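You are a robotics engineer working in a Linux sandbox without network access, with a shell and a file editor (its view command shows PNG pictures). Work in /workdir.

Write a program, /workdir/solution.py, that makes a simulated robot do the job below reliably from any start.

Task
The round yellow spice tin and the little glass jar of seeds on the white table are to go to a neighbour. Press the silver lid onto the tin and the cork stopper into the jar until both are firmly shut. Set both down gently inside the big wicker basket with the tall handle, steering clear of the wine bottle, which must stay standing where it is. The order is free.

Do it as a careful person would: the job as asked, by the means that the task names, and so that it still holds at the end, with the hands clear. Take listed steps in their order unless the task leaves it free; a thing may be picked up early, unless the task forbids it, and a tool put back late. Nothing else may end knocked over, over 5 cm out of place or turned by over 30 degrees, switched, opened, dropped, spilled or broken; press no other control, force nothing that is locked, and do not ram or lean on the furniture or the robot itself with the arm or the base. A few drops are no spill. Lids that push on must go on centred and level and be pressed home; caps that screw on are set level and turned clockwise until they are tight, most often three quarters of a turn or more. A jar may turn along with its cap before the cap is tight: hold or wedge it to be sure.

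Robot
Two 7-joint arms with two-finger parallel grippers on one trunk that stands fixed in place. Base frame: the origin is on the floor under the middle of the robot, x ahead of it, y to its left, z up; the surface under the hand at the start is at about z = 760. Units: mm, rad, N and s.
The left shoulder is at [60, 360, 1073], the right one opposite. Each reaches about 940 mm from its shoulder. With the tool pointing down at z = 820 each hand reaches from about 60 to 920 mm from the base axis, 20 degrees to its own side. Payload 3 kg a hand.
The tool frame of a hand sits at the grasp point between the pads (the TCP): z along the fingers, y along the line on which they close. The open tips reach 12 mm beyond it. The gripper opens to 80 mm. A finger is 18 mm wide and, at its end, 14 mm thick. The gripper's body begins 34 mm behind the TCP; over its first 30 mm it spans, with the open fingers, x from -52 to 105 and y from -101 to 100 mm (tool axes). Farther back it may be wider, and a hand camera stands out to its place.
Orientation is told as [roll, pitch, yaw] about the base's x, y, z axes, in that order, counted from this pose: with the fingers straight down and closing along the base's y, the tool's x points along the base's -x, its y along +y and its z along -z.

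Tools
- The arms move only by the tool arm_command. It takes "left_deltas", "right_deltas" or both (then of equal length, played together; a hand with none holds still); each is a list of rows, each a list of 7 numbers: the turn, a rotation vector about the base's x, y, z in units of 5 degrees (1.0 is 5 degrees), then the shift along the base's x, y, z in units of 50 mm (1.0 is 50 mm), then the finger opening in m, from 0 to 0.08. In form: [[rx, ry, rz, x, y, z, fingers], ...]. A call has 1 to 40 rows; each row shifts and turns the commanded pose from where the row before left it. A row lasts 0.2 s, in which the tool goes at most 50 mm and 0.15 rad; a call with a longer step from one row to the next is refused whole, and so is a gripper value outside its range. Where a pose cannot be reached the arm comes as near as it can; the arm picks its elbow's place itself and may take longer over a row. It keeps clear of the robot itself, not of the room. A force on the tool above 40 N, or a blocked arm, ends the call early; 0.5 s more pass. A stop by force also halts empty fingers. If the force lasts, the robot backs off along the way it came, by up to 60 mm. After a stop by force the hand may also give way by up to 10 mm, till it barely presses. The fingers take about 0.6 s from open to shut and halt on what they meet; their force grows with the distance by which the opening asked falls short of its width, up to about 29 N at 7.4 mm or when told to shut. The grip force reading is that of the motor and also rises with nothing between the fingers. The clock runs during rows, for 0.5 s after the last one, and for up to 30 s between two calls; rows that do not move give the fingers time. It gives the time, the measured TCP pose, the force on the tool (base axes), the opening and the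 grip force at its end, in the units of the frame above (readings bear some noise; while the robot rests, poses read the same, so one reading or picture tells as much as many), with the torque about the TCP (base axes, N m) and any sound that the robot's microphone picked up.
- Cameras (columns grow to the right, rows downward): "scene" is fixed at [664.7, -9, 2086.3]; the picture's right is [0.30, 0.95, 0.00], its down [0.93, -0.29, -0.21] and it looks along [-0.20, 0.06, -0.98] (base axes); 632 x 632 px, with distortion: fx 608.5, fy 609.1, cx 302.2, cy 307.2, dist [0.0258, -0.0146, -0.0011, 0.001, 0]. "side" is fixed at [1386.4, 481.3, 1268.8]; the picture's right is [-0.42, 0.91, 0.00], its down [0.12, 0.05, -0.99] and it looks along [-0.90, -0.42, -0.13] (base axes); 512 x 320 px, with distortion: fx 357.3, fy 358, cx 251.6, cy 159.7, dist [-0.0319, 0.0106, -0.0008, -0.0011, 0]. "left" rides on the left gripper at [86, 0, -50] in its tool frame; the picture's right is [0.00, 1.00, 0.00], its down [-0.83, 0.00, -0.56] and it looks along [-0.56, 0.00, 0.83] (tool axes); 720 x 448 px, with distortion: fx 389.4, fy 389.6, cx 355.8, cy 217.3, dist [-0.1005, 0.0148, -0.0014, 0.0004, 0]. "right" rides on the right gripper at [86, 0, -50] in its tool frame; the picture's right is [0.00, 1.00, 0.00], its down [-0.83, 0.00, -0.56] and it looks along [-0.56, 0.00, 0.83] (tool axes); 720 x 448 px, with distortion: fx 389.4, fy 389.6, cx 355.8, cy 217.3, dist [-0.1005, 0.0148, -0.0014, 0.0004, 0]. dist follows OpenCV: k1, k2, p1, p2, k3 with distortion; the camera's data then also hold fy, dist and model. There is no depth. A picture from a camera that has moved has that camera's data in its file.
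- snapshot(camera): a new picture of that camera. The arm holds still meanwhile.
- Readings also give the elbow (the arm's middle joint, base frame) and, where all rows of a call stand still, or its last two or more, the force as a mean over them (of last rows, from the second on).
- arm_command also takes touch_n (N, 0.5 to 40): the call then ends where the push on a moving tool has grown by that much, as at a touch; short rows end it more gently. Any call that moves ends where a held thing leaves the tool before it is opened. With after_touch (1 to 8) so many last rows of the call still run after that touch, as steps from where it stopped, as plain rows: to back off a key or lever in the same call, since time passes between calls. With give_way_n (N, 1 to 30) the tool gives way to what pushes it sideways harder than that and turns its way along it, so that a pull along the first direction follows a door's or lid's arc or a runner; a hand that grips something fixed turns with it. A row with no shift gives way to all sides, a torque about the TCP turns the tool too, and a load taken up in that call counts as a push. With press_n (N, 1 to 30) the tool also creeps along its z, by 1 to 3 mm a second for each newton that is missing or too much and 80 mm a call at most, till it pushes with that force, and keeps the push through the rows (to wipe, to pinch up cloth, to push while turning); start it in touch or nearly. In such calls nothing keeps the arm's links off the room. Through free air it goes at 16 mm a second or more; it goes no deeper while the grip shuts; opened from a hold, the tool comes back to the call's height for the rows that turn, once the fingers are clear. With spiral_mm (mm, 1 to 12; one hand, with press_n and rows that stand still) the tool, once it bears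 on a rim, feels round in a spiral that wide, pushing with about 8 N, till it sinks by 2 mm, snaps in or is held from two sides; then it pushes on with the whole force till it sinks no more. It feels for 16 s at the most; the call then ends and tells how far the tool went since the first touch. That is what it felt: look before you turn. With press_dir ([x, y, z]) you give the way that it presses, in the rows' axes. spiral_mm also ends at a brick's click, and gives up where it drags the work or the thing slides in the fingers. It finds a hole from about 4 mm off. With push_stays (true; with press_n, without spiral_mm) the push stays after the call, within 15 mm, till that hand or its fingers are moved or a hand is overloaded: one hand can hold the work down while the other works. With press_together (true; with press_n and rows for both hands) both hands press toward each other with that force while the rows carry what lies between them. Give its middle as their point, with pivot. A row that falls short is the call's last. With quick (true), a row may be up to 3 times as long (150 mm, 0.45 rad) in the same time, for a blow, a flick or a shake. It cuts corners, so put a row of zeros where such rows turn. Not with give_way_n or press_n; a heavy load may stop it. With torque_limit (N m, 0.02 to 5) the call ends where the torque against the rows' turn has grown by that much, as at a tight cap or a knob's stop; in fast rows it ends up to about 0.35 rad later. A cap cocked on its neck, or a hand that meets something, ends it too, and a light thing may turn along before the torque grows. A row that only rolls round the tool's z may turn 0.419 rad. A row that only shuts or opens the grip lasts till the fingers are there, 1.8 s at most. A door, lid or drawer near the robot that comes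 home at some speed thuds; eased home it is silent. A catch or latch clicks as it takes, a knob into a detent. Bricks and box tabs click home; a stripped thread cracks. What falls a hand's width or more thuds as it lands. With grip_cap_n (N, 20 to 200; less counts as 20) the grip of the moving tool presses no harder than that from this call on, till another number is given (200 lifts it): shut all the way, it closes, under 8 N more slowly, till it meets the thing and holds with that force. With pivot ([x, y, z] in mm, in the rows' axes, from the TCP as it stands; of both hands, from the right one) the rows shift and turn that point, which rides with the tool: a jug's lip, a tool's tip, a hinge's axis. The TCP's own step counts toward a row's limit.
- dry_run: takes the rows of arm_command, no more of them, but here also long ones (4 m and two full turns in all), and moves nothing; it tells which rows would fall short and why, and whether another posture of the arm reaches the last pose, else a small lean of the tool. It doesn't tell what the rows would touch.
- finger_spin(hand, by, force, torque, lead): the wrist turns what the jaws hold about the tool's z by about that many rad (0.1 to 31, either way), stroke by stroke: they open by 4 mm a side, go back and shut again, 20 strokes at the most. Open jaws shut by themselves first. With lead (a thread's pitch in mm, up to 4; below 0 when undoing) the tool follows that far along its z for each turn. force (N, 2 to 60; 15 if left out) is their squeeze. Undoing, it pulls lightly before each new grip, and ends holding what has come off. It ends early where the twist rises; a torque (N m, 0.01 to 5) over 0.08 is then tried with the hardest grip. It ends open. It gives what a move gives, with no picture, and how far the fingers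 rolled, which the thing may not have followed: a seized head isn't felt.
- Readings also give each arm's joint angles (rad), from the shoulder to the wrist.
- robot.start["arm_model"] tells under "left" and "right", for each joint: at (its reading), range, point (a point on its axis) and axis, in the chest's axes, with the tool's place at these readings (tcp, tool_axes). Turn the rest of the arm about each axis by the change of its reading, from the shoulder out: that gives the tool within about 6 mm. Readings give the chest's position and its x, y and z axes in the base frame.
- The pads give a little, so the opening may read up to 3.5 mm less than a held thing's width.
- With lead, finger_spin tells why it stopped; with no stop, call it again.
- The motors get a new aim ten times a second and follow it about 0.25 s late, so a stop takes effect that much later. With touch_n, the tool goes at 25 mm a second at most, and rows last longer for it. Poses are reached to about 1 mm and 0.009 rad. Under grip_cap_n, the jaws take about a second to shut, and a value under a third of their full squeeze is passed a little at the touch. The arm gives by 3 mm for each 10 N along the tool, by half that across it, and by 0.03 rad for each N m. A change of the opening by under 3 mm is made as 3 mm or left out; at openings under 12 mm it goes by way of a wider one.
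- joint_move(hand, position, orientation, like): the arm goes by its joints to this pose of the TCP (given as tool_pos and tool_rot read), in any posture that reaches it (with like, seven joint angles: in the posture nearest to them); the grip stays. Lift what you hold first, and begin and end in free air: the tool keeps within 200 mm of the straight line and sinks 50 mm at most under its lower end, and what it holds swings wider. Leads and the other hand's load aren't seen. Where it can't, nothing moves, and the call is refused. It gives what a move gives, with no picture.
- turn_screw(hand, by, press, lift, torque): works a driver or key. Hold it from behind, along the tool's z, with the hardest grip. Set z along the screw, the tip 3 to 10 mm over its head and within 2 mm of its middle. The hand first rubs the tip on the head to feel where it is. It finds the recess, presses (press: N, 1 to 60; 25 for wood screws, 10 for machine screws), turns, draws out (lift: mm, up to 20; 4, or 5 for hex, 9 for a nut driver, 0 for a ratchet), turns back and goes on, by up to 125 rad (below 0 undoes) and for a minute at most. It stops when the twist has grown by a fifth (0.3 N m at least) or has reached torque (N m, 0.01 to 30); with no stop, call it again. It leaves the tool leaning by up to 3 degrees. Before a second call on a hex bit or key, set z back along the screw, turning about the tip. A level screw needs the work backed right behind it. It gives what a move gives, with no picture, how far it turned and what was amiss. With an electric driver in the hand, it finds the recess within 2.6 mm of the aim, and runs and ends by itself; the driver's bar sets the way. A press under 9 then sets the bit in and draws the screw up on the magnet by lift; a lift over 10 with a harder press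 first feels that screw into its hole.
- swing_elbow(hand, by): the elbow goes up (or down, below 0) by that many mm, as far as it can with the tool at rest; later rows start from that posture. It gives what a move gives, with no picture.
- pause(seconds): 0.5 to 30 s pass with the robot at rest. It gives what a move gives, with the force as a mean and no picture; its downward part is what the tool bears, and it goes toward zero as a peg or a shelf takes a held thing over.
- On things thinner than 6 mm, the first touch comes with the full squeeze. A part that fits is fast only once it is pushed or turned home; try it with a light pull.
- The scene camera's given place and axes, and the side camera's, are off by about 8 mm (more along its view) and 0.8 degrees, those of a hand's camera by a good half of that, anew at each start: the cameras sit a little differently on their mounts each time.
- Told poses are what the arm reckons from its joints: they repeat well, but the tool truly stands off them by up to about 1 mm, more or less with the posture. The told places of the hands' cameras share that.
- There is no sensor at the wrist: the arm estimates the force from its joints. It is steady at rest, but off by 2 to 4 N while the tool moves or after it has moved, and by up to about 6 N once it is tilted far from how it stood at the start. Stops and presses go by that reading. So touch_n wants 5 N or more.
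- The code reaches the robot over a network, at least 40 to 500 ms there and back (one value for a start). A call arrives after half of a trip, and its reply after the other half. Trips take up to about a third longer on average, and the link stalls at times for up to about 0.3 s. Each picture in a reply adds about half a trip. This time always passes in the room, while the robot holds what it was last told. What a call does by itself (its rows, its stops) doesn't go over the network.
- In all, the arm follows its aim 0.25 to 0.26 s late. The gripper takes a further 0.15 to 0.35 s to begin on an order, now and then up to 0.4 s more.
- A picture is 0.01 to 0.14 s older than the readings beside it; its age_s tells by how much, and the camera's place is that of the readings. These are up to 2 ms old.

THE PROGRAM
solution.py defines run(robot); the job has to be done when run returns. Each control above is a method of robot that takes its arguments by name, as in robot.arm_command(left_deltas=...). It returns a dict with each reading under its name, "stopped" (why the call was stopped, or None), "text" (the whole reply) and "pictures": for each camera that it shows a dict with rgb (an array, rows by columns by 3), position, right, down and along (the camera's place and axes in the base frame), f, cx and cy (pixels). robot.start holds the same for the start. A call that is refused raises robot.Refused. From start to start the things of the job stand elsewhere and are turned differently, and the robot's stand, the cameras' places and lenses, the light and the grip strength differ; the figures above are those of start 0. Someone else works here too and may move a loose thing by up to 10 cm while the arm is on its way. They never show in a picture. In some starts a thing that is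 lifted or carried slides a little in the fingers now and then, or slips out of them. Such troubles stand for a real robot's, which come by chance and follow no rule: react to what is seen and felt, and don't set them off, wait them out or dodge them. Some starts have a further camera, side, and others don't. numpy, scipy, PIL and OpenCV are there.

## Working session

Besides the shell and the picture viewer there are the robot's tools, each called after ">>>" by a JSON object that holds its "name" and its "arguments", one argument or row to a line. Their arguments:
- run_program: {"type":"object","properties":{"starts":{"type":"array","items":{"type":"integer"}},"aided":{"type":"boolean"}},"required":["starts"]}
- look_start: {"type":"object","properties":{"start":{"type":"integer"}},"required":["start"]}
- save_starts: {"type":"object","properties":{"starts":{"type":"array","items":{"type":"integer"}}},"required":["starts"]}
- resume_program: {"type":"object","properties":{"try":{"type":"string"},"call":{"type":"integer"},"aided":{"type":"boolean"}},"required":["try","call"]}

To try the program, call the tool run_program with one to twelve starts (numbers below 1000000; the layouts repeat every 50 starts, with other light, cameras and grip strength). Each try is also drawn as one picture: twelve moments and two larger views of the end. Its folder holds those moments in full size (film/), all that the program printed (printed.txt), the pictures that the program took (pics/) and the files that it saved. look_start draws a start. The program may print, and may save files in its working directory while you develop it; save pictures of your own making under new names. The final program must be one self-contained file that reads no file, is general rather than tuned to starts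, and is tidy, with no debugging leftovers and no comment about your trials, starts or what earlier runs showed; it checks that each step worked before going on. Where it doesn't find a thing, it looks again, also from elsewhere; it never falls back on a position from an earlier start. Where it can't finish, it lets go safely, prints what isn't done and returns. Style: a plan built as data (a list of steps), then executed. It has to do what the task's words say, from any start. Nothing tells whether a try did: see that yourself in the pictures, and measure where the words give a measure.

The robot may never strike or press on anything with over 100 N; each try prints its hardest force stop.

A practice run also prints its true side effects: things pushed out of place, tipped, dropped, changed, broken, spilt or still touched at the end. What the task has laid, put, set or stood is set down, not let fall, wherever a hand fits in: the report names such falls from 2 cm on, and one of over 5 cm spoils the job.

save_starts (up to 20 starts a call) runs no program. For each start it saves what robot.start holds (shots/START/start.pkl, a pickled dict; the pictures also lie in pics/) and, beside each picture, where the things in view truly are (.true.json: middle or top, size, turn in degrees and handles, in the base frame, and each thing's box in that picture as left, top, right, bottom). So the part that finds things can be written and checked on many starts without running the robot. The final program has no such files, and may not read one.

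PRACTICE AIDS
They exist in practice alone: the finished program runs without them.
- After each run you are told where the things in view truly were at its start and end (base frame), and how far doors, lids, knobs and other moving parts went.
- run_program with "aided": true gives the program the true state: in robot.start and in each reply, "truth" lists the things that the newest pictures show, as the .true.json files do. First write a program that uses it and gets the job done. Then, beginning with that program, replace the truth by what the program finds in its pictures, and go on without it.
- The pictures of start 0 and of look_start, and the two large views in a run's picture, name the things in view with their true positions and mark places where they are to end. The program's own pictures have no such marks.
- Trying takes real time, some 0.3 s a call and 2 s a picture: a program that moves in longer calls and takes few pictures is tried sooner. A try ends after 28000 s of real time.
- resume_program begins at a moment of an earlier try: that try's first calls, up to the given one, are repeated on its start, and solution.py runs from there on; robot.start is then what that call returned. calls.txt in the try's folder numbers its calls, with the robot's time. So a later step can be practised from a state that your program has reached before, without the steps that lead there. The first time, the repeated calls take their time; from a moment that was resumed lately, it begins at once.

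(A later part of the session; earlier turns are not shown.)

```bash
cd /workdir && cat src/60_job.py
```

```text
# ---------------------------------------------------------------- the job

class Job:
    """The steps of the job; each begins with empty hands and can be tried again."""

    TILTS, STEEP_TILTS = (0.0, 0.25, -0.25, 0.45), (-0.7, -0.5, 0.7, 0.95)
    STROKE = (-0.55, 1.0)  # the tilts between which a hand can roll a piece over without touching the table
    SKEWS = np.radians([0, 90, -30, 30, 70, 110])  # a lying pot is taken by its sides, its ends or, at need, askew
    SEARCH_AREAS = ((520, -350), (720, -150), (470, -20), (660, 230), (520, 500))

    def __init__(self, robot):
        self.world = World()
        self.arms = self.right, self.left = Arm(robot, "right", self.world), Arm(robot, "left", self.world)
        self.eyes = Eyes(robot, self.world, self.arms)
        self.chance = np.random.default_rng(0)
        self.bare_spots, self.used_spots = np.zeros((0, 3)), []
        self.stowed = set()  # pots that have been set down in the basket
        self.failed_presses = dict.fromkeys(CAP_OF, 0)

    # -- the steps

    def survey(self):
        """Find everything, and let the hand's camera see it from several sides."""
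        self.withdraw()
        self.eyes.look("scene", THINGS)
        self.bare_spots = self.eyes.bare_table()
        for thing in (BASKET, BOTTLE, *PIECES):
            self.search(thing)
        middle = np.mean([self.world.middle(piece) for piece in PIECES], 0)
        for _ in self.vantages(self.right, lambda: middle, (430, 330, 270)):
            self.eyes.look("right", set(PIECES) - self.eyes.known)
        for piece in set(PIECES) - self.eyes.known:
            self.locate(piece)
        for _ in self.vantages(self.right, lambda: spot(self.world.foot[BASKET], BASKET.height), (520,)):
            self.eyes.look("right")

    def shut(self, pot):
        """Press a pot's cap onto it, centred and level, till it snaps home."""
        world, arm, cap = self.world, self.right, CAP_OF[pot]
        if pot in world.sprung:
            world.part_with_cap(pot)
            self.eyes.loosen(cap, 6)
        if pot in world.shut:
            return
        for piece in (pot, cap):
            self.make_ready(piece)
        tilt = self.capping_tilt(pot)
        self.pick(arm, cap, tilt)
        seat = self.hover(arm, pot, lambda: self.capping_tails(arm, pot, tilt))[-1]
        arm.retreat = [raised(seat, 50)]
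        arm.move(raised(seat, 9), 12)
        if self.has_slid(arm) or np.linalg.norm(world.foot[pot][:2] - arm.load_place()[0][:2]) > 4:
            raise Trouble(f"the {cap.name} is no longer over the {pot.name}")
        seat[:2] = arm.pose[:2] + world.foot[pot][:2] - arm.load_place()[0][:2]
        arm.move(raised(seat, 6))
        snapped = arm.feel_down(raised(seat, -8)) and arm.press_till_snap()
        self.eyes.loosen(pot, 3)
        if not snapped:
            self.failed_presses[pot] += 1
            raise Trouble(f"the {cap.name} did not snap home")
        arm.load = None
        world.shut.add(pot)
        arm.fingers(2 * pot.radius + APPROACH)
        arm.back_out()
        if pot not in self.eyes.look(arm.side, [pot]):
            self.locate(pot)

    def stow(self, pot):
        """Set a shut pot down on the basket's floor."""
        world = self.world
        self.shut(pot)
        if pot in world.tumbled or pot not in world.foot:
            self.locate(pot)
        if pot in self.stowed and world.upright(pot) and world.in_basket(world.foot[pot]):
            return
        self.make_ready(pot)
        self.eyes.look("scene", [BASKET])
        berth = self.plan_berth(pot)
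        arm, tilt = berth.arm, berth.way[0, 4]
        if not self.within_reach(pot, berth):
            self.bring(pot, arm, tilt)
        self.pick(arm, pot, tilt, wrist=berth.joints[6])
        self.line_up(berth)
        self.put(arm, berth.way, BASKET_FLOOR)
        self.stowed.add(pot)
        if pot not in self.eyes.look(arm.side):
            world.tumbled.add(pot)
            raise Trouble(f"the {pot.name} is not seen standing where it was set down")
        arm.back_out()

    def confirm(self, pot):
        """See that a pot still stands shut in the basket, and put it there if it does not."""
        self.withdraw()
        if pot in self.stowed and pot not in self.eyes.look("scene"):
            self.locate(pot)
        self.stow(pot)

    def withdraw(self):
        for arm in sorted(self.arms, key=lambda arm: arm.pose[2]):
            arm.park()

    def empty_hands(self):
        """Back out of whatever a failed step has left, and set down what is still held."""
        for arm in self.arms:
            arm.back_out()
            if arm.load:
                self.set_down(arm, arm.load_tilt)

    # -- looking

    def looker(self, xy):
        return self.left if xy[1] > 200 else self.right

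    def search(self, thing):
        """Look for a thing whose place is not known: from above, then with the hands' cameras area by area."""
        world = self.world
        if thing not in world.foot:
            self.withdraw()
            self.eyes.look("scene", [thing])
        for xy in self.SEARCH_AREAS:
            if thing not in world.foot:
                for _ in self.vantages(self.looker(xy), lambda: spot(xy, 0), (620,)):
                    self.eyes.look(self.looker(xy).side, [thing])
        if thing not in world.foot:
            raise Trouble(f"the {thing.name} is nowhere to be seen")

    def vantages(self, arm, target, distances):
        """Bring the hand's camera to each distance from a target in turn, each time from another side."""
        used = []
        self.make_way(arm)
        for distance in distances:
            poses = np.array([[0, 0, 0, yaw, tilt] for yaw in YAWS for tilt in (0.0, 0.3)
                              if all(abs(wrap(yaw - other)) > 1.1 for other in used[-2:])])
            sights = axes_of(poses) @ CAMERA_ALONG * distance
            poses[:, :3] = target() - sights - axes_of(poses) @ CAMERA_PLACE
            clear = self.world.distance(target() - sights * np.linspace(0.1, 1, 30)[:, None, None], PIECES).min(0) > 20
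            try:
                arm.go(poses[clear if clear.any() else ~clear, None], least_room=30)
            except NoWay:
                used.clear()
                continue
            used.append(arm.pose[3])
            yield

    def locate(self, piece):
        """Look at a piece from several sides till two looks agree on where and how it rests."""
        world = self.world
        for _ in range(3):
            self.search(piece)
            arm, sightings = self.looker(world.foot[piece]), []
            for _ in self.vantages(arm, lambda: world.middle(piece), (350, 300, 380, 440, 480)):
                if piece in self.eyes.look(arm.side, [piece]):
                    now = np.r_[world.middle(piece), 20 * world.frame[piece][:, 2]]
                    if any(np.linalg.norm(now - earlier) < 9 for earlier in sightings):
                        world.tumbled.discard(piece)
                        return
                    sightings.append(now)
            if piece in world.tumbled:
                del world.foot[piece]
            world.tumbled.add(piece)
        raise Trouble(f"the {piece.name} cannot be made out")

    def hover(self, arm, piece, tails, wrist=None):
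        """Go to the head of one of the tails over a piece, following the piece if a look shows it elsewhere."""
        world = self.world
        self.make_way(arm)
        for _ in range(5):
            before = world.foot[piece]
            tail = arm.go(tails(), [piece], wrist=wrist)
            if piece not in self.eyes.look(arm.side, [piece]):
                self.locate(piece)
                raise Trouble(f"the {piece.name} was not where it had been")
            if np.linalg.norm(world.foot[piece] - before) < 6:
                return tail + np.r_[world.foot[piece] - before, 0, 0]
        raise Trouble(f"the {piece.name} does not stay in its place")

    def has_slid(self, arm):
        """Whether the hand's camera sees the load sit otherwise than when it was taken."""
        match = self.eyes.look(arm.side).get(arm.load)
        return arm.load_pixel is not None and (match is None or np.linalg.norm(match.pixel - arm.load_pixel) > 5)

    # -- taking and setting down

    def make_way(self, arm):
        (self.left if arm is self.right else self.right).park()

    def grips(self, piece, tilt):
        """The poses in which a hand with that tilt can take a piece as it rests."""
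        world = self.world
        middle, axis = world.middle(piece), world.frame[piece][:, 2]
        if not world.lying(piece):
            height = POT_GRIP if piece in CAP_OF else CAP_GRIP + 3 * abs(tilt)
            return np.array([[*middle + UP * (height - world.height(piece) / 2), yaw, tilt] for yaw in YAWS])
        height, yaw = BASKET_FLOOR * world.in_basket(middle) + max(piece.radius, 18), heading(-axis)
        if piece in world.shut and tilt != self.STROKE[0]:
            skews = self.SKEWS if tilt in self.STEEP_TILTS else self.SKEWS[:2]
            return np.array([[*spot(middle, height), yaw + skew + back, tilt] for skew in skews for back in (0, np.pi)])
        point = spot(middle + axis * 9 * (piece in CAP_OF), height)
        return np.array([[*point, yaw + back, tilt] for back in ((0,) if tilt == self.STROKE[0] else (0, np.pi))])

    def handiest(self, piece, *preferred):
        """The arm and tilt with which a piece is most easily taken; a preferred tilt if that will do at all."""
        def cost(choice):
            arm, tilt = choice
            bias = 10 * abs(tilt) + 3 * (arm is self.left) - 100 * (tilt in preferred)
            return arm.unease(self.grips(piece, tilt), piece).min() + bias

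        return min(itertools.product(self.arms, self.TILTS + self.STEEP_TILTS + preferred), key=cost)

    def pick(self, arm, piece, tilt, wrist=None):
        """Take a piece from the table and lift it."""
        world = self.world
        arm.fingers(world.girth(piece) + APPROACH)
        tail = self.hover(arm, piece, lambda: [[backed(grip, HOVER), grip] for grip in self.grips(piece, tilt)], wrist)
        arm.retreat, before = tail[:1], world.foot[piece]
        arm.move(backed(tail[1], 44 if piece in world.shut else 26))
        if piece not in self.eyes.look(arm.side, [piece]) or np.linalg.norm(world.foot[piece] - before) > 5:
            raise Trouble(f"the {piece.name} has moved")
        self.grip(arm, piece, tail[1] + np.r_[world.foot[piece] - before, 0, 0])

    def grip(self, arm, piece, pose):
        """Lower the open fingers round a piece, shut them, check the hold and back out with it."""
        world = self.world
        arm.move(pose, 5, touch_n=10.0)
        arm.fingers(0.0)
        self.eyes.loosen(piece, 4)
        self.stowed.discard(piece)
        if not 2 * piece.radius - 5 < arm.width < world.girth(piece) + 3:
            world.tumbled.add(piece)
        if piece in world.tumbled | world.sprung:
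            arm.fingers(world.girth(piece) + APPROACH)
            raise Trouble(f"the fingers did not close cleanly on the {piece.name}")
        arm.load, arm.load_tilt, arm.load_frame = piece, pose[4], arm.axes.T @ world.frame[piece]
        arm.load_foot = arm.in_tool(world.middle(piece)) * [1, 0, 1] - arm.load_frame[:, 2] * world.height(piece) / 2
        del world.foot[piece]
        match = self.eyes.look(arm.side).get(piece)
        arm.load_pixel = match and match.pixel
        if match and piece not in CAP_OF:
            arm.load_foot = (arm.load_foot + arm.in_tool(match.foot)) / 2 * [1, 0, 1]
        arm.move(raised(arm.pose, 20), 8)
        arm.back_out()

    def put(self, arm, tail, floor=0.0):
        """Lower the load along a tail of poses till it is borne, let go, and rise off it."""
        world, piece = self.world, arm.load
        arm.retreat = tail[-2::-1]
        slope = (tail[-2] - tail[-1]) / (tail[-2, 2] - tail[-1, 2])
        arm.move([*tail[1:-1], tail[-1] + (SAG + 8) * slope])
        borne = arm.feel_down(tail[-1] - 14 * slope)
        early = arm.pose[2] - tail[-1, 2]
        if early > SAG + 8 or early > 9 and arm.load_pixel is not None and not self.has_slid(arm):
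            raise Trouble(f"the hand met something before the {piece.name} was down")
        foot, frame = arm.load_place()
        arm.load = None
        arm.fingers(arm.width + 1 + RELEASE)
        world.frame[piece] = np.eye(3) if frame[2, 2] > 0.98 else frame
        world.foot[piece] = world.rest(piece, foot + frame[:, 2] * world.height(piece) / 2, world.frame[piece], floor)
        if frame[2, 2] <= 0.98 or not borne:
            world.tumbled.add(piece)
        arm.move(tail[-2], 15)

    def set_down(self, arm, tilt, next_cost=lambda poses: 0.0):
        """Put the load on a bare spot of the table that suits the hand and whatever is to be done next."""
        world, piece = self.world, arm.load
        spots = self.bare_spots
        spots = spots[(world.distance(spots + 30 * UP) > 70) & ~world.in_basket(spots, 60)]
        load = arm.load_foot + np.vstack(world.shape(piece)) @ arm.load_frame.T
        height = max(-(load @ axes_of([0, 0, 0, 0, tilt]).T)[:, 2].min(), 15)
        poses = np.array([[*spot(xy, height), yaw, tilt] for xy in spots for yaw in YAWS]).reshape(-1, 5)
        if not len(poses):
            raise Trouble("there is no bare spot on the table")
        cost = arm.unease(poses, piece) + next_cost(poses) + np.linalg.norm(poses[:, :2] - arm.pose[:2], axis=1) / 150
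        cost += sum(15 * (poses[:, :2] == xy).all(1) for xy in self.used_spots)  # another try goes elsewhere
        tail = arm.go([[raised(poses[i], 80), poses[i]] for i in np.argsort(cost)[:12] if cost[i] <= cost.min() + 10])
        self.used_spots.append(tail[-1, :2])
        self.put(arm, tail)

    def bring(self, piece, to, tilt):
        """Move a piece to where the given arm can take it with that tilt."""
        def next_cost(poses):
            return to.unease(tilted(poses, tilt), piece).reshape(-1, len(YAWS)).min(1).repeat(len(YAWS))

        arm, own_tilt = self.handiest(piece)
        self.pick(arm, piece, own_tilt)
        self.set_down(arm, own_tilt, next_cost)

    # -- putting right what has fallen

    def make_ready(self, piece):
        """See to it that a piece stands upright on the table."""
        world = self.world
        for _ in range(6):
            if piece in world.tumbled or piece not in world.foot:
                self.locate(piece)
            if world.in_basket(world.middle(piece)):
                self.fetch(piece)
            elif world.upright(piece):
                return
            else:
                self.roll_over(piece)
        raise Trouble(f"the {piece.name} will not stand")

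    def roll_over(self, piece):
        """Give a piece a quarter turn toward upright, or first lay it where that can be done."""
        begin, end = self.STROKE
        if piece not in CAP_OF and self.world.lying(piece):
            end = 0.5  # a cap is only leant over and settles flat by itself
        arm, tilt = self.handiest(piece, begin)
        self.pick(arm, piece, tilt)
        self.set_down(arm, end if tilt == begin else tilt, lambda poses: self.stroke_cost(arm, poses))

    def stroke_cost(self, arm, poses):
        """How awkward the next quarter turn would be with the load set down at each pose."""
        axes = axes_of(poses) @ arm.load_frame[:, 2]
        if axes[0, 2] > 0.7:
            return 0.0
        yaws = heading(-axes.T) if axes[0, 2] > -0.7 else poses[:, 3]
        return np.minimum(arm.unease(tilted(np.c_[poses[:, :3], yaws], self.STROKE[0]), arm.load), 50)

    def fetch(self, piece):
        """Take a piece that has fallen into the basket out again and put it on the table."""
        world = self.world
        berth = max((BerthSearch(arm, piece, grips=self.grips(piece, 0.0)).best(self.chance) for arm in self.arms),
                    key=lambda berth: berth.room)
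        if berth.room < Arm.LEAST_ROOM:
            raise Trouble(f"the {piece.name} has fallen where no hand fits in")
        arm, before = berth.arm, world.foot[piece]
        self.make_way(arm)
        arm.fingers(world.girth(piece) + RELEASE)
        self.line_up(berth, piece)
        arm.retreat = berth.way[-2::-1]
        arm.move(berth.way[1:-1])
        if piece not in self.eyes.look(arm.side, [piece]) or np.linalg.norm(world.foot[piece] - before) > 8:
            raise Trouble(f"the {piece.name} has moved")
        self.grip(arm, piece, berth.way[-1] + np.r_[world.foot[piece] - before, 0, 0])
        self.set_down(arm, arm.load_tilt, lambda poses: self.stroke_cost(arm, poses))

    # -- shutting

    def capping_tilt(self, pot):
        """The tilt with which the right hand can both take the cap and press it on, moving them closer if need be."""
        world, arm, cap = self.world, self.right, CAP_OF[pot]
        if self.failed_presses[pot] >= 2:  # a cap looks the same either way up
            self.failed_presses[pot] = 0
            world.frame[cap] = FINGERS_DOWN
            world.foot[cap] = world.rest(cap, world.foot[cap], FINGERS_DOWN)
            self.make_ready(cap)
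        for _ in range(3):
            costs = {piece: np.array([arm.unease(raised(self.grips(piece, tilt), rise), piece).min()
                                      for tilt in self.TILTS])
                     for piece, rise in ((cap, 0), (pot, pot.height + CAP_GRIP - POT_GRIP))}
            total = costs[cap] + costs[pot] + 10 * np.abs(self.TILTS)
            if np.isfinite(total.min()):
                return self.TILTS[total.argmin()]
            self.bring(max(costs, key=lambda piece: costs[piece][0]), arm, 0.0)
        raise Trouble(f"the {pot.name} and its {cap.name} cannot be reached")

    def capping_tails(self, arm, pot, tilt):
        """For each yaw: a pose from which the pot shows under the held cap, and the one that seats the cap."""
        seats = np.array([[0, 0, 0, yaw, tilt] for yaw in YAWS])
        seats[:, :3] = self.world.foot[pot] + UP * pot.height - axes_of(seats) @ arm.load_foot
        return [[raised(seat, 50), seat] for seat in seats]

    # -- stowing

    def within_reach(self, pot, berth):
        """Whether a pot can be taken, where it stands, with the arm and the tilt that a berth asks for."""
        return np.isfinite(berth.arm.unease(self.grips(pot, berth.way[0, 4]), pot).min())

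    def plan_berth(self, pot):
        """A berth that leaves room, also for the pot that is to follow, and needs no handing over if possible."""
        world, place, options = self.world, self.world.foot[pot], []
        later = [other for other in world.shut - self.stowed if other is not pot]
        for arm, inward in itertools.product(self.arms, (0.07, 0.15) if later else (0.0, 0.02)):
            berth = BerthSearch(arm, pot, inward).best(self.chance)
            world.foot[pot] = berth.way[-1, :3] - UP * POT_GRIP
            rooms = [berth.room] + [BerthSearch(arm, other).best(self.chance).room for other in later]
            world.foot[pot] = place
            options.append((min(*rooms, 18) - (0 if self.within_reach(pot, berth) else 4), berth))
            if options[-1][0] >= 16:
                break
        return max(options, key=lambda option: option[0])[1]

    def line_up(self, berth, piece=None):
        """Go to the head of a way into the basket and make sure that it is still good."""
        arm = berth.arm
        arm.go([berth.way[:1]], wrist=berth.joints[6])
        arm.take_posture(berth.joints)
        self.eyes.look("scene", [BASKET])
        if not (self.world.in_basket(berth.way[-1, :3]) and arm.can_follow(berth.way, [piece])):
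            raise Trouble("the way into the basket is not clear")


# ---------------------------------------------------------------- the plan

@dataclass(frozen=True)
class Step:
    aim: str
    action: object
    pot: Thing = None
    tries: int = 16


PLAN = [
    Step("find the things on the table", Job.survey, tries=3),
    Step("press the lid onto the tin", Job.shut, TIN),
    Step("press the cork into the jar", Job.shut, JAR),
    Step("set the tin down in the basket", Job.stow, TIN),
    Step("set the jar down in the basket", Job.stow, JAR),
    Step("see that the tin stands shut in the basket", Job.confirm, TIN, 4),
    Step("see that the jar stands shut in the basket", Job.confirm, JAR, 4),
    Step("take the hands clear", Job.withdraw, tries=4),
]


def attempt(job, step):
    """Try a step till it works, each time with empty hands, and tell whether it did."""
    for _ in range(step.tries):
        try:
            job.empty_hands()
            step.action(job, *filter(None, [step.pot]))
            return True
        except Exception as trouble:  # whatever went wrong, the hands must still be emptied and withdrawn
            print(f"{step.aim}: {trouble}")
    return False


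def run(robot):
    job, undone = Job(robot), []
    for step in PLAN:
        blocked = step.pot and any(earlier.pot in (None, step.pot) for earlier in undone)
        if blocked or not attempt(job, step):
            undone.append(step)
    print("Not done: " + "; ".join(step.aim for step in undone) if undone else "Both are shut and stand in the basket.")
```

```bash
cd /workdir && cat src/50_eyes.py src/harness.py
```

```text
# ---------------------------------------------------------------- keeping track of things

class Eyes:
    """Keeps the world up to date from the cameras; a Kalman filter also learns how each sits on its mount."""

    CAMERAS = ("scene", "left", "right")
    MOUNT_SPREAD = [10, 10, 16, 0.011, 0.011, 0.011] + 2 * [3.5, 3.5, 8, 0.006, 0.006, 0.009]
    TABLE_MIDDLE, TABLE_REACH = (650.0, 0.0), 600.0

    def __init__(self, robot, world, arms):
        self.robot, self.world, self.arms = robot, world, arms
        self.mounts = np.zeros((3, 6))
        self.doubt = np.diag(np.r_[self.MOUNT_SPREAD, np.full(2 * len(THINGS), 100)] ** 2)
        self.weight = dict.fromkeys(THINGS, 0.0)  # of the looks that have gone into each thing's frame
        self.known = set()  # things that a hand's camera has recognised

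    def look(self, camera, wanted=()):
        """Take a picture, update the world from it and return what it shows: thing -> match."""
        world, view, seen = self.world, self.view(camera), {}
        missing = {thing for thing in wanted if thing not in world.foot}
        for arm in self.arms:
            if arm.load and arm.side == camera:
                seen.update(self.look_at_load(view, arm))
        for thing in sorted(world.foot, key=lambda thing: np.linalg.norm(world.middle(thing) - view.position)):
            stance = world.foot[thing], world.frame[thing]
            shown = view.share_shown(world.shape(thing), *stance)
            if shown > 0.3 and thing not in world.tumbled:
                reach = min(8 + 3 * np.sqrt(np.trace(self.expect(view, thing, world.middle(thing))[1])), 40)
                for match in self.matches(view, thing, [stance], reach, expected=thing in self.known)[:1]:
                    seen[thing] = self.record(view, thing, match)
            if thing not in seen and (thing in wanted or shown > 0.75 and thing in PIECES):
                missing.add(thing)
            elif thing not in world.tumbled:
                self.hide(view, thing)
        for group in ([BASKET], [BOTTLE], PIECES):
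            seen.update(self.search(view, [thing for thing in group if thing in missing]))
        if camera != "scene":
            self.known.update(thing for thing, match in seen.items() if match.score > 0.6)
        return seen

    def view(self, camera):
        """A new picture, with the robot and the basket's handle left out."""
        picture = self.robot.snapshot(camera=camera)["pictures"][camera]
        view = View(picture, camera, self.mounts[self.CAMERAS.index(camera)])
        for arm in self.arms:
            for cloud in arm.finger_blocks() if arm.side == camera else arm.bulk():
                view.hide(cloud)
        for cloud in self.world.handle() if BASKET in self.world.foot else ():
            view.hide(cloud)
        return view

    def hide(self, view, thing):
        """Leave a thing out of the picture; the basket stays, since pieces are seen against it."""
        for part in self.world.shape(thing) if thing is not BASKET else ():
            view.hide(self.world.foot[thing] + part @ self.world.frame[thing].T, 3)

    def look_at_load(self, view, arm):
        """See how the piece in the fingers sits, and leave it out of the picture."""
        foot, frame = arm.load_place()
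        matches = self.matches(view, arm.load, [(foot, frame)], 7, expected=True)
        for part in self.world.shape(arm.load):
            view.hide((matches[0].foot if matches else foot) + part @ frame.T, 4)
        return {arm.load: match for match in matches[:1]}

    def bare_table(self):
        """Points on the table round which the scene camera sees nothing but its white."""
        view, spots = self.view("scene"), grid(np.arange(400, 830, 35), np.arange(-480, 420, 35), TABLE).reshape(-1, 3)
        pixels = view.project(spots[:, None] + lathe((35, 0), (70, 0)))
        return spots[(view.shows(pixels) & view.is_white(pixels)).mean(1) > 0.97]

    # -- matching

    def matches(self, view, thing, stances, reach, count=2, expected=False):
        """The likely matches for a thing within reach of the stances (foot, frame), the best first."""
        shape, step = self.world.shape(thing), {BASKET: 12.0, BOTTLE: 6.0}.get(thing, 3.0)
        view = view.wicker() if thing is BASKET else view
        peaks = [(*peak, frame) for foot, frame in stances
                 for peak in view.peaks(shape, foot, frame, reach, step)[:count]]
        matches = []
        for _, foot, frame in sorted(peaks, key=lambda peak: -peak[0])[:count + len(stances)]:
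            turning = thing is BASKET or abs(frame[2, 2]) < 0.9
            matches.append(view.fit(shape, foot, frame, 1.2 * step, (0, 0, 0.15 * turning)))
            matches[-1].score = self.rate(view, thing, matches[-1], expected)
        return sorted((match for match in matches if match.score > 0.45), key=lambda match: -match.score)

    def rate(self, view, thing, match, expected):
        """How much a match looks like the thing, from 0 to 1; where it is expected, its outline is nearly enough."""
        world, shape = self.world, self.world.shape(thing)
        tones = view.tones_of(shape, match.foot, match.frame)
        in_view = min(match.visible / (0.35 if expected else 0.6), 1)
        score = match.support * in_view ** 2 / (1 + ((match.size - 1) / 0.12) ** 4)
        if thing is BASKET:
            return score * (tones[0] is not None and tones[0][0] > 0.4)
        on_floor = (match.foot + np.vstack(shape) @ match.frame.T)[:, 2].min() > TABLE + BASKET_FLOOR / 2
        odd = [0.0 if tone is None else part.oddness(tone) for part, tone in zip(world.parts(thing), tones)]
        if thing in world.shut:
            odd[0] = min(odd[0], 0.4)  # the side of a pot may show only its label
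            if on_floor and match.frame[2, 2] < 0.9:
                odd[1] = min(odd[1], 0.4)  # a lid on its edge mirrors the wicker
        if expected:
            return score / (1 + 0.1 * sum(odd))
        if on_floor != world.in_basket(match.foot, 0 if on_floor else 15):
            return 0.0
        contrasts = [np.linalg.norm((tone - match.beside) / [0.45, 0.08, 0.12]) for tone in tones if tone is not None]
        stands_out = max(contrasts, default=0.0) if on_floor else match.on_white / 0.7
        return score / (1 + sum(odd)) * (0.4 + 0.6 * min(stands_out, 1))

    def stances(self, thing, xy):
        """The ways (foot, frame) in which a thing may be resting at a place."""
        world, frames, floors = self.world, [self.world.frame[thing]], [0.0]
        if thing is BASKET:
            frames = [turn(UP * yaw) for yaw in np.arange(12) * np.pi / 12]
        elif thing in world.tumbled:
            ends_differ = thing in CAP_OF  # a cap on its edge keeps the way it was thought to face
            yaws = heading(frames[0][:, 2]) + np.arange(-3, 9 if ends_differ else 3) * np.pi / 6
            frames = [np.eye(3), *(turn(UP * yaw) @ turn([0, np.pi / 2, 0]) for yaw in yaws)]
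            frames += [FINGERS_DOWN] * ends_differ
        if thing in PIECES and world.in_basket(spot(xy, 0), 90 if thing in world.tumbled else 0):
            floors.append(BASKET_FLOOR)
        return [(world.rest(thing, xy, frame, floor), frame) for frame in frames for floor in floors]

    def candidates(self, view, thing):
        """Matches for a thing round its last place, or else all over the table, the best first."""
        world = self.world
        if thing in world.foot and thing not in PIECES:  # a half-hidden basket is easily misread
            matches = self.matches(view, thing, self.stances(thing, world.foot[thing]), 120)
            return [match for match in matches if match.score > 0.7]
        if thing in world.foot and thing in self.known:
            areas = [(world.middle(thing), 180 if thing in world.tumbled else 120, 3)]
        else:
            areas = [(self.TABLE_MIDDLE, self.TABLE_REACH, 10)]
            areas += [(world.foot[BASKET], 130, 3)] if thing in world.tumbled else []
        matches = [match for xy, reach, count in areas
                   for match in self.matches(view, thing, self.stances(thing, xy), reach, count)]
        return sorted(matches, key=lambda match: -match.score)

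    def search(self, view, things):
        """Look widely for things that are not where they were, giving each place to the one it suits best."""
        world = self.world
        unsettled = {*things, *world.tumbled}
        settled = [world.middle(piece) for piece in PIECES if piece in world.foot and piece not in unsettled]

        def clash(a, b):
            return np.linalg.norm((a - b)[:2]) < 35

        def options(thing):
            return [None] + [match for match in self.candidates(view, thing)
                             if thing is BASKET or not any(clash(match.middle, place) for place in settled)][:3]

        def worth(choice):
            taken = [match for match in choice if match]
            if any(clash(a.middle, b.middle) for a, b in itertools.combinations(taken, 2)):
                return -1
            return sum(match.score for match in taken)

        best = max(itertools.product(*map(options, things)), key=worth)
        found = {thing: match for thing, match in zip(things, best) if match}
        for thing, match in found.items():
            world.foot.pop(thing, None)
            self.record(view, thing, match)
            self.hide(view, thing)
        return found

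    # -- filtering

    @staticmethod
    def slot(thing):
        return slice(18 + 2 * THINGS.index(thing), 20 + 2 * THINGS.index(thing))

    def loosen(self, thing, spread):
        """Take it that a thing is only within that spread of where it is thought to be."""
        slot, self.weight[thing] = self.slot(thing), 0.0
        self.doubt[slot, :] = self.doubt[:, slot] = 0
        self.doubt[slot, slot] = np.eye(2) * spread ** 2

    def expect(self, view, thing, point, sureness=1.0):
        """How the place seen for a thing depends on the unknowns, and its covariance."""
        ray, first = point - view.position, 6 * self.CAMERAS.index(view.camera)
        flatten = np.c_[np.eye(2), -ray[:2] / min(ray[2], -1.0)]
        link = np.zeros((2, len(self.doubt)))
        link[:, first:first + 6] = -flatten @ np.r_[view.axes, np.cross(view.axes, ray)].T
        link[:, self.slot(thing)] = np.eye(2)
        noise = np.hypot(0.6 + thing.height / 200, 0.4 / view.scale(point)) / sureness
        return link, link @ self.doubt @ link.T + noise ** 2 * flatten @ flatten.T

    def record(self, view, thing, match):
        """Work a match into the places of all things and the cameras' mounts."""
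        world, sureness = self.world, min(match.support * match.visible + 0.1, 1) ** 3
        surprise = (match.foot - world.foot.get(thing, match.foot))[:2]
        link, spread = self.expect(view, thing, match.middle, sureness)
        if thing not in world.foot or surprise @ np.linalg.solve(spread, surprise) > 25:
            self.loosen(thing, 100)
            world.foot[thing], surprise = match.foot, np.zeros(2)
            link, spread = self.expect(view, thing, match.middle, sureness)
        self.weight[thing] += sureness ** 2
        swing = Rotation.from_matrix(match.frame @ world.frame[thing].T).as_rotvec()
        world.frame[thing] = turn(swing * sureness ** 2 / self.weight[thing]) @ world.frame[thing]
        gain = self.doubt @ link.T @ np.linalg.inv(spread)
        change = gain @ surprise
        self.doubt -= gain @ spread @ gain.T
        self.mounts += change[:18].reshape(3, 6)
        for other in world.foot:
            world.foot[other] = world.foot[other] + np.r_[change[self.slot(other)], 0]
        view.remount()
        return match


# ================================================================ development harness
import builtins, time, traceback, functools, pickle
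TRACE=open('trace.txt','w'); NAMES={'saffron tin':TIN,'tomato seed jar':JAR,'tin lid':LID,'cork stopper':CORK,'market basket':BASKET,'wine bottle':BOTTLE}
np.set_printoptions(precision=1,suppress=True,linewidth=200)
TRUTH={}; STATE=dict(t=0,depth=0,snaps=0)
def log(*a): builtins.print('  '*STATE['depth'],*a,file=TRACE,flush=True)
import sys
def print(*a):
    log('!!',*a); builtins.print('t%.0f'%STATE['t'],str(a[0])[:150]); e=sys.exc_info()[1]
    if e is not None and not isinstance(e,Trouble): log(traceback.format_exc()); builtins.print('UNEXPECTED',type(e).__name__)
def take(r):
    STATE['t']=r.get('time_s',STATE['t'])
    for t in r.get('truth',()):
        if t['name'] in NAMES:
            p=NAMES[t['name']]
            if p in (BASKET,BOTTLE) and p in TRUTH and np.abs(np.subtract(t['centre'],TRUTH[p]['centre'])).max()>1: print('SHIFTED %s %s %s'%(p.name,TRUTH[p]['centre'],t['centre']))
            TRUTH[p]=t
_note=Arm.note
def note(a,r):
    _note(a,r); take(r); rel=''
    if 'pop' in str(r.get('heard')): builtins.print('t%.0f HEARD'%r['time_s'],r['heard'])
    if a.load in TRUTH: t=TRUTH[a.load]; rel='load %s %s tilt %s'%(a.load.name,a.in_tool(np.array(t['centre'])),t['tilt'])
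    log('t%.1f'%r['time_s'],a.side[0],np.round(a.pose,2).tolist(),'F',r[a.side+'_contact_force'],'w',a.width,a.squeeze,rel,r.get('heard') or '',(r.get('stopped') or '')[:90])
Arm.note=note
_look=Eyes.look
def look(e,cam,wanted=()):
    t0=time.process_time(); seen=_look(e,cam,wanted); s=''
    for p,m in seen.items():
        s+=' %s %.2f'%(p.name,m.score)
        if p in TRUTH:
            foot,fr=(e.world.foot[p],e.world.frame[p]) if p in e.world.foot else (m.foot,m.frame)
            s+=str(foot+fr[:,2]*(180 if p is BASKET else p.height/2)-TRUTH[p]['centre']).replace('[ ','[')
            if p is BASKET: s+='%.1f'%np.degrees(wrap(2*(heading(fr[:,0])-np.radians(TRUTH[p]['yaw'])))/2)
            elif fr[2,2]<.9 or TRUTH[p]['tilt']>10: s+='AX%s/%s'%(fr[:,2],TRUTH[p]['tilt'])
    log('LOOK',STATE['snaps'],cam,'want',[w.name for w in wanted],s,'cpu %.1f'%(time.process_time()-t0)); return seen
Eyes.look=look
def traced(name,f):
    @functools.wraps(f)
    def g(s,*a,**k):
        log('>',name,*[getattr(x,'name',getattr(x,'side',round(x,2) if isinstance(x,float) else '')) for x in a]); STATE['depth']+=1
        try: out=f(s,*a,**k)
        finally: STATE['depth']-=1
        if isinstance(out,Berth): log('BERTH',out.arm.side,round(out.room,1),np.round(out.way[[0,-1]],2).tolist())
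        elif name in('has_slid','capping_tilt'): log('=',out)
        return out
    return g
for n in 'survey shut stow confirm locate has_slid pick put set_down bring roll_over fetch capping_tilt plan_berth line_up'.split(): setattr(Job,n,traced(n,getattr(Job,n)))
PLAN=[Step(s.aim,getattr(Job,s.action.__name__),s.pot,s.tries) for s in PLAN]
_press=Arm.press_till_snap
def press(a):
    p=TIN if a.load is LID else JAR
    if p in TRUTH and a.load in TRUTH: log('PRESS offset',np.subtract(TRUTH[a.load]['centre'],TRUTH[p]['centre']))
    return _press(a)
Arm.press_till_snap=press
_cf=Arm.can_follow
def can_follow(a,way,skip):
    w=way+[0,0,0,a.pose[3]+wrap(way[0,3]-a.pose[3])-way[0,3],0]; rooms,strain,q=a.trace(a.joints[None],w[None],a.balls(),skip)
    log('FOLLOW',rooms,strain.round(2).tolist(),'now',a.joints.round(2).tolist(),'end',q[0].round(2).tolist()); return _cf(a,way,skip)
Arm.can_follow=can_follow
_fd=Arm.feel_down
def feel_down(a,lowest): out=_fd(a,lowest); log('JOINTS',a.joints.round(2).tolist(),out); return out
Arm.feel_down=feel_down
_move=Arm.move
def move(a,way,step=20,**k):
    w=np.atleast_2d(way); w=np.vstack([a.pose,w+[0,0,0,2*np.pi*np.round((a.pose[3]-w[0,3])/(2*np.pi)),0]]); q0=a.joints
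    long=travel(np.diff(w,axis=0)).sum()>150
    if long: rooms,strain,q=a.trace(q0[None],w[None],a.balls(),PIECES)
    _move(a,way,step,**k)
    if long:
        c,r=a.model.balls(np.array([q[0],a.joints]),a.balls()); rm=(a.world.distance(c,PIECES)-r).min(1); miss=a.model.follow(a.joints[None],a.pose[None],0)[1]
        log('DIV %.2f'%np.abs(q[0]-a.joints).max(),a.side[0],'room %.0f end %.0f/%.0f fk %.1f'%(rooms.min(),*rm,miss[0]),'from',q0.round(2).tolist(),'pred',q[0].round(2).tolist(),'real',a.joints.round(2).tolist())
Arm.move=move
class Spy:
    def dry_run(s,**k):
        r=s._r.dry_run(**k)
        if 'fall short' in r['text']: log('DRY',r['text'][:260].replace('\n',' '))
        return r
    def joint_move(s,**k): 
        log('JM',np.round(k['like'],2).tolist())
        try: r=s._r.joint_move(**k)
        except Exception as e: builtins.print('JM refused'); log('REFUSED',e); raise
        d=np.abs(np.subtract(r[k['hand']+'_joint angles'],k['like'])).max()
        if d>.15: log('JMOFF',d,r[k['hand']+'_joint angles'])
        return r
    def __init__(s,r): s._r=r
    def __getattr__(s,n): return getattr(s._r,n)
    def snapshot(s,camera): r=s._r.snapshot(camera=camera); take(r); STATE['snaps']+=1; return r
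_run=run
def run(robot):
    try: _run(Spy(robot))
    except Exception: builtins.print(traceback.format_exc()[-500:])
```

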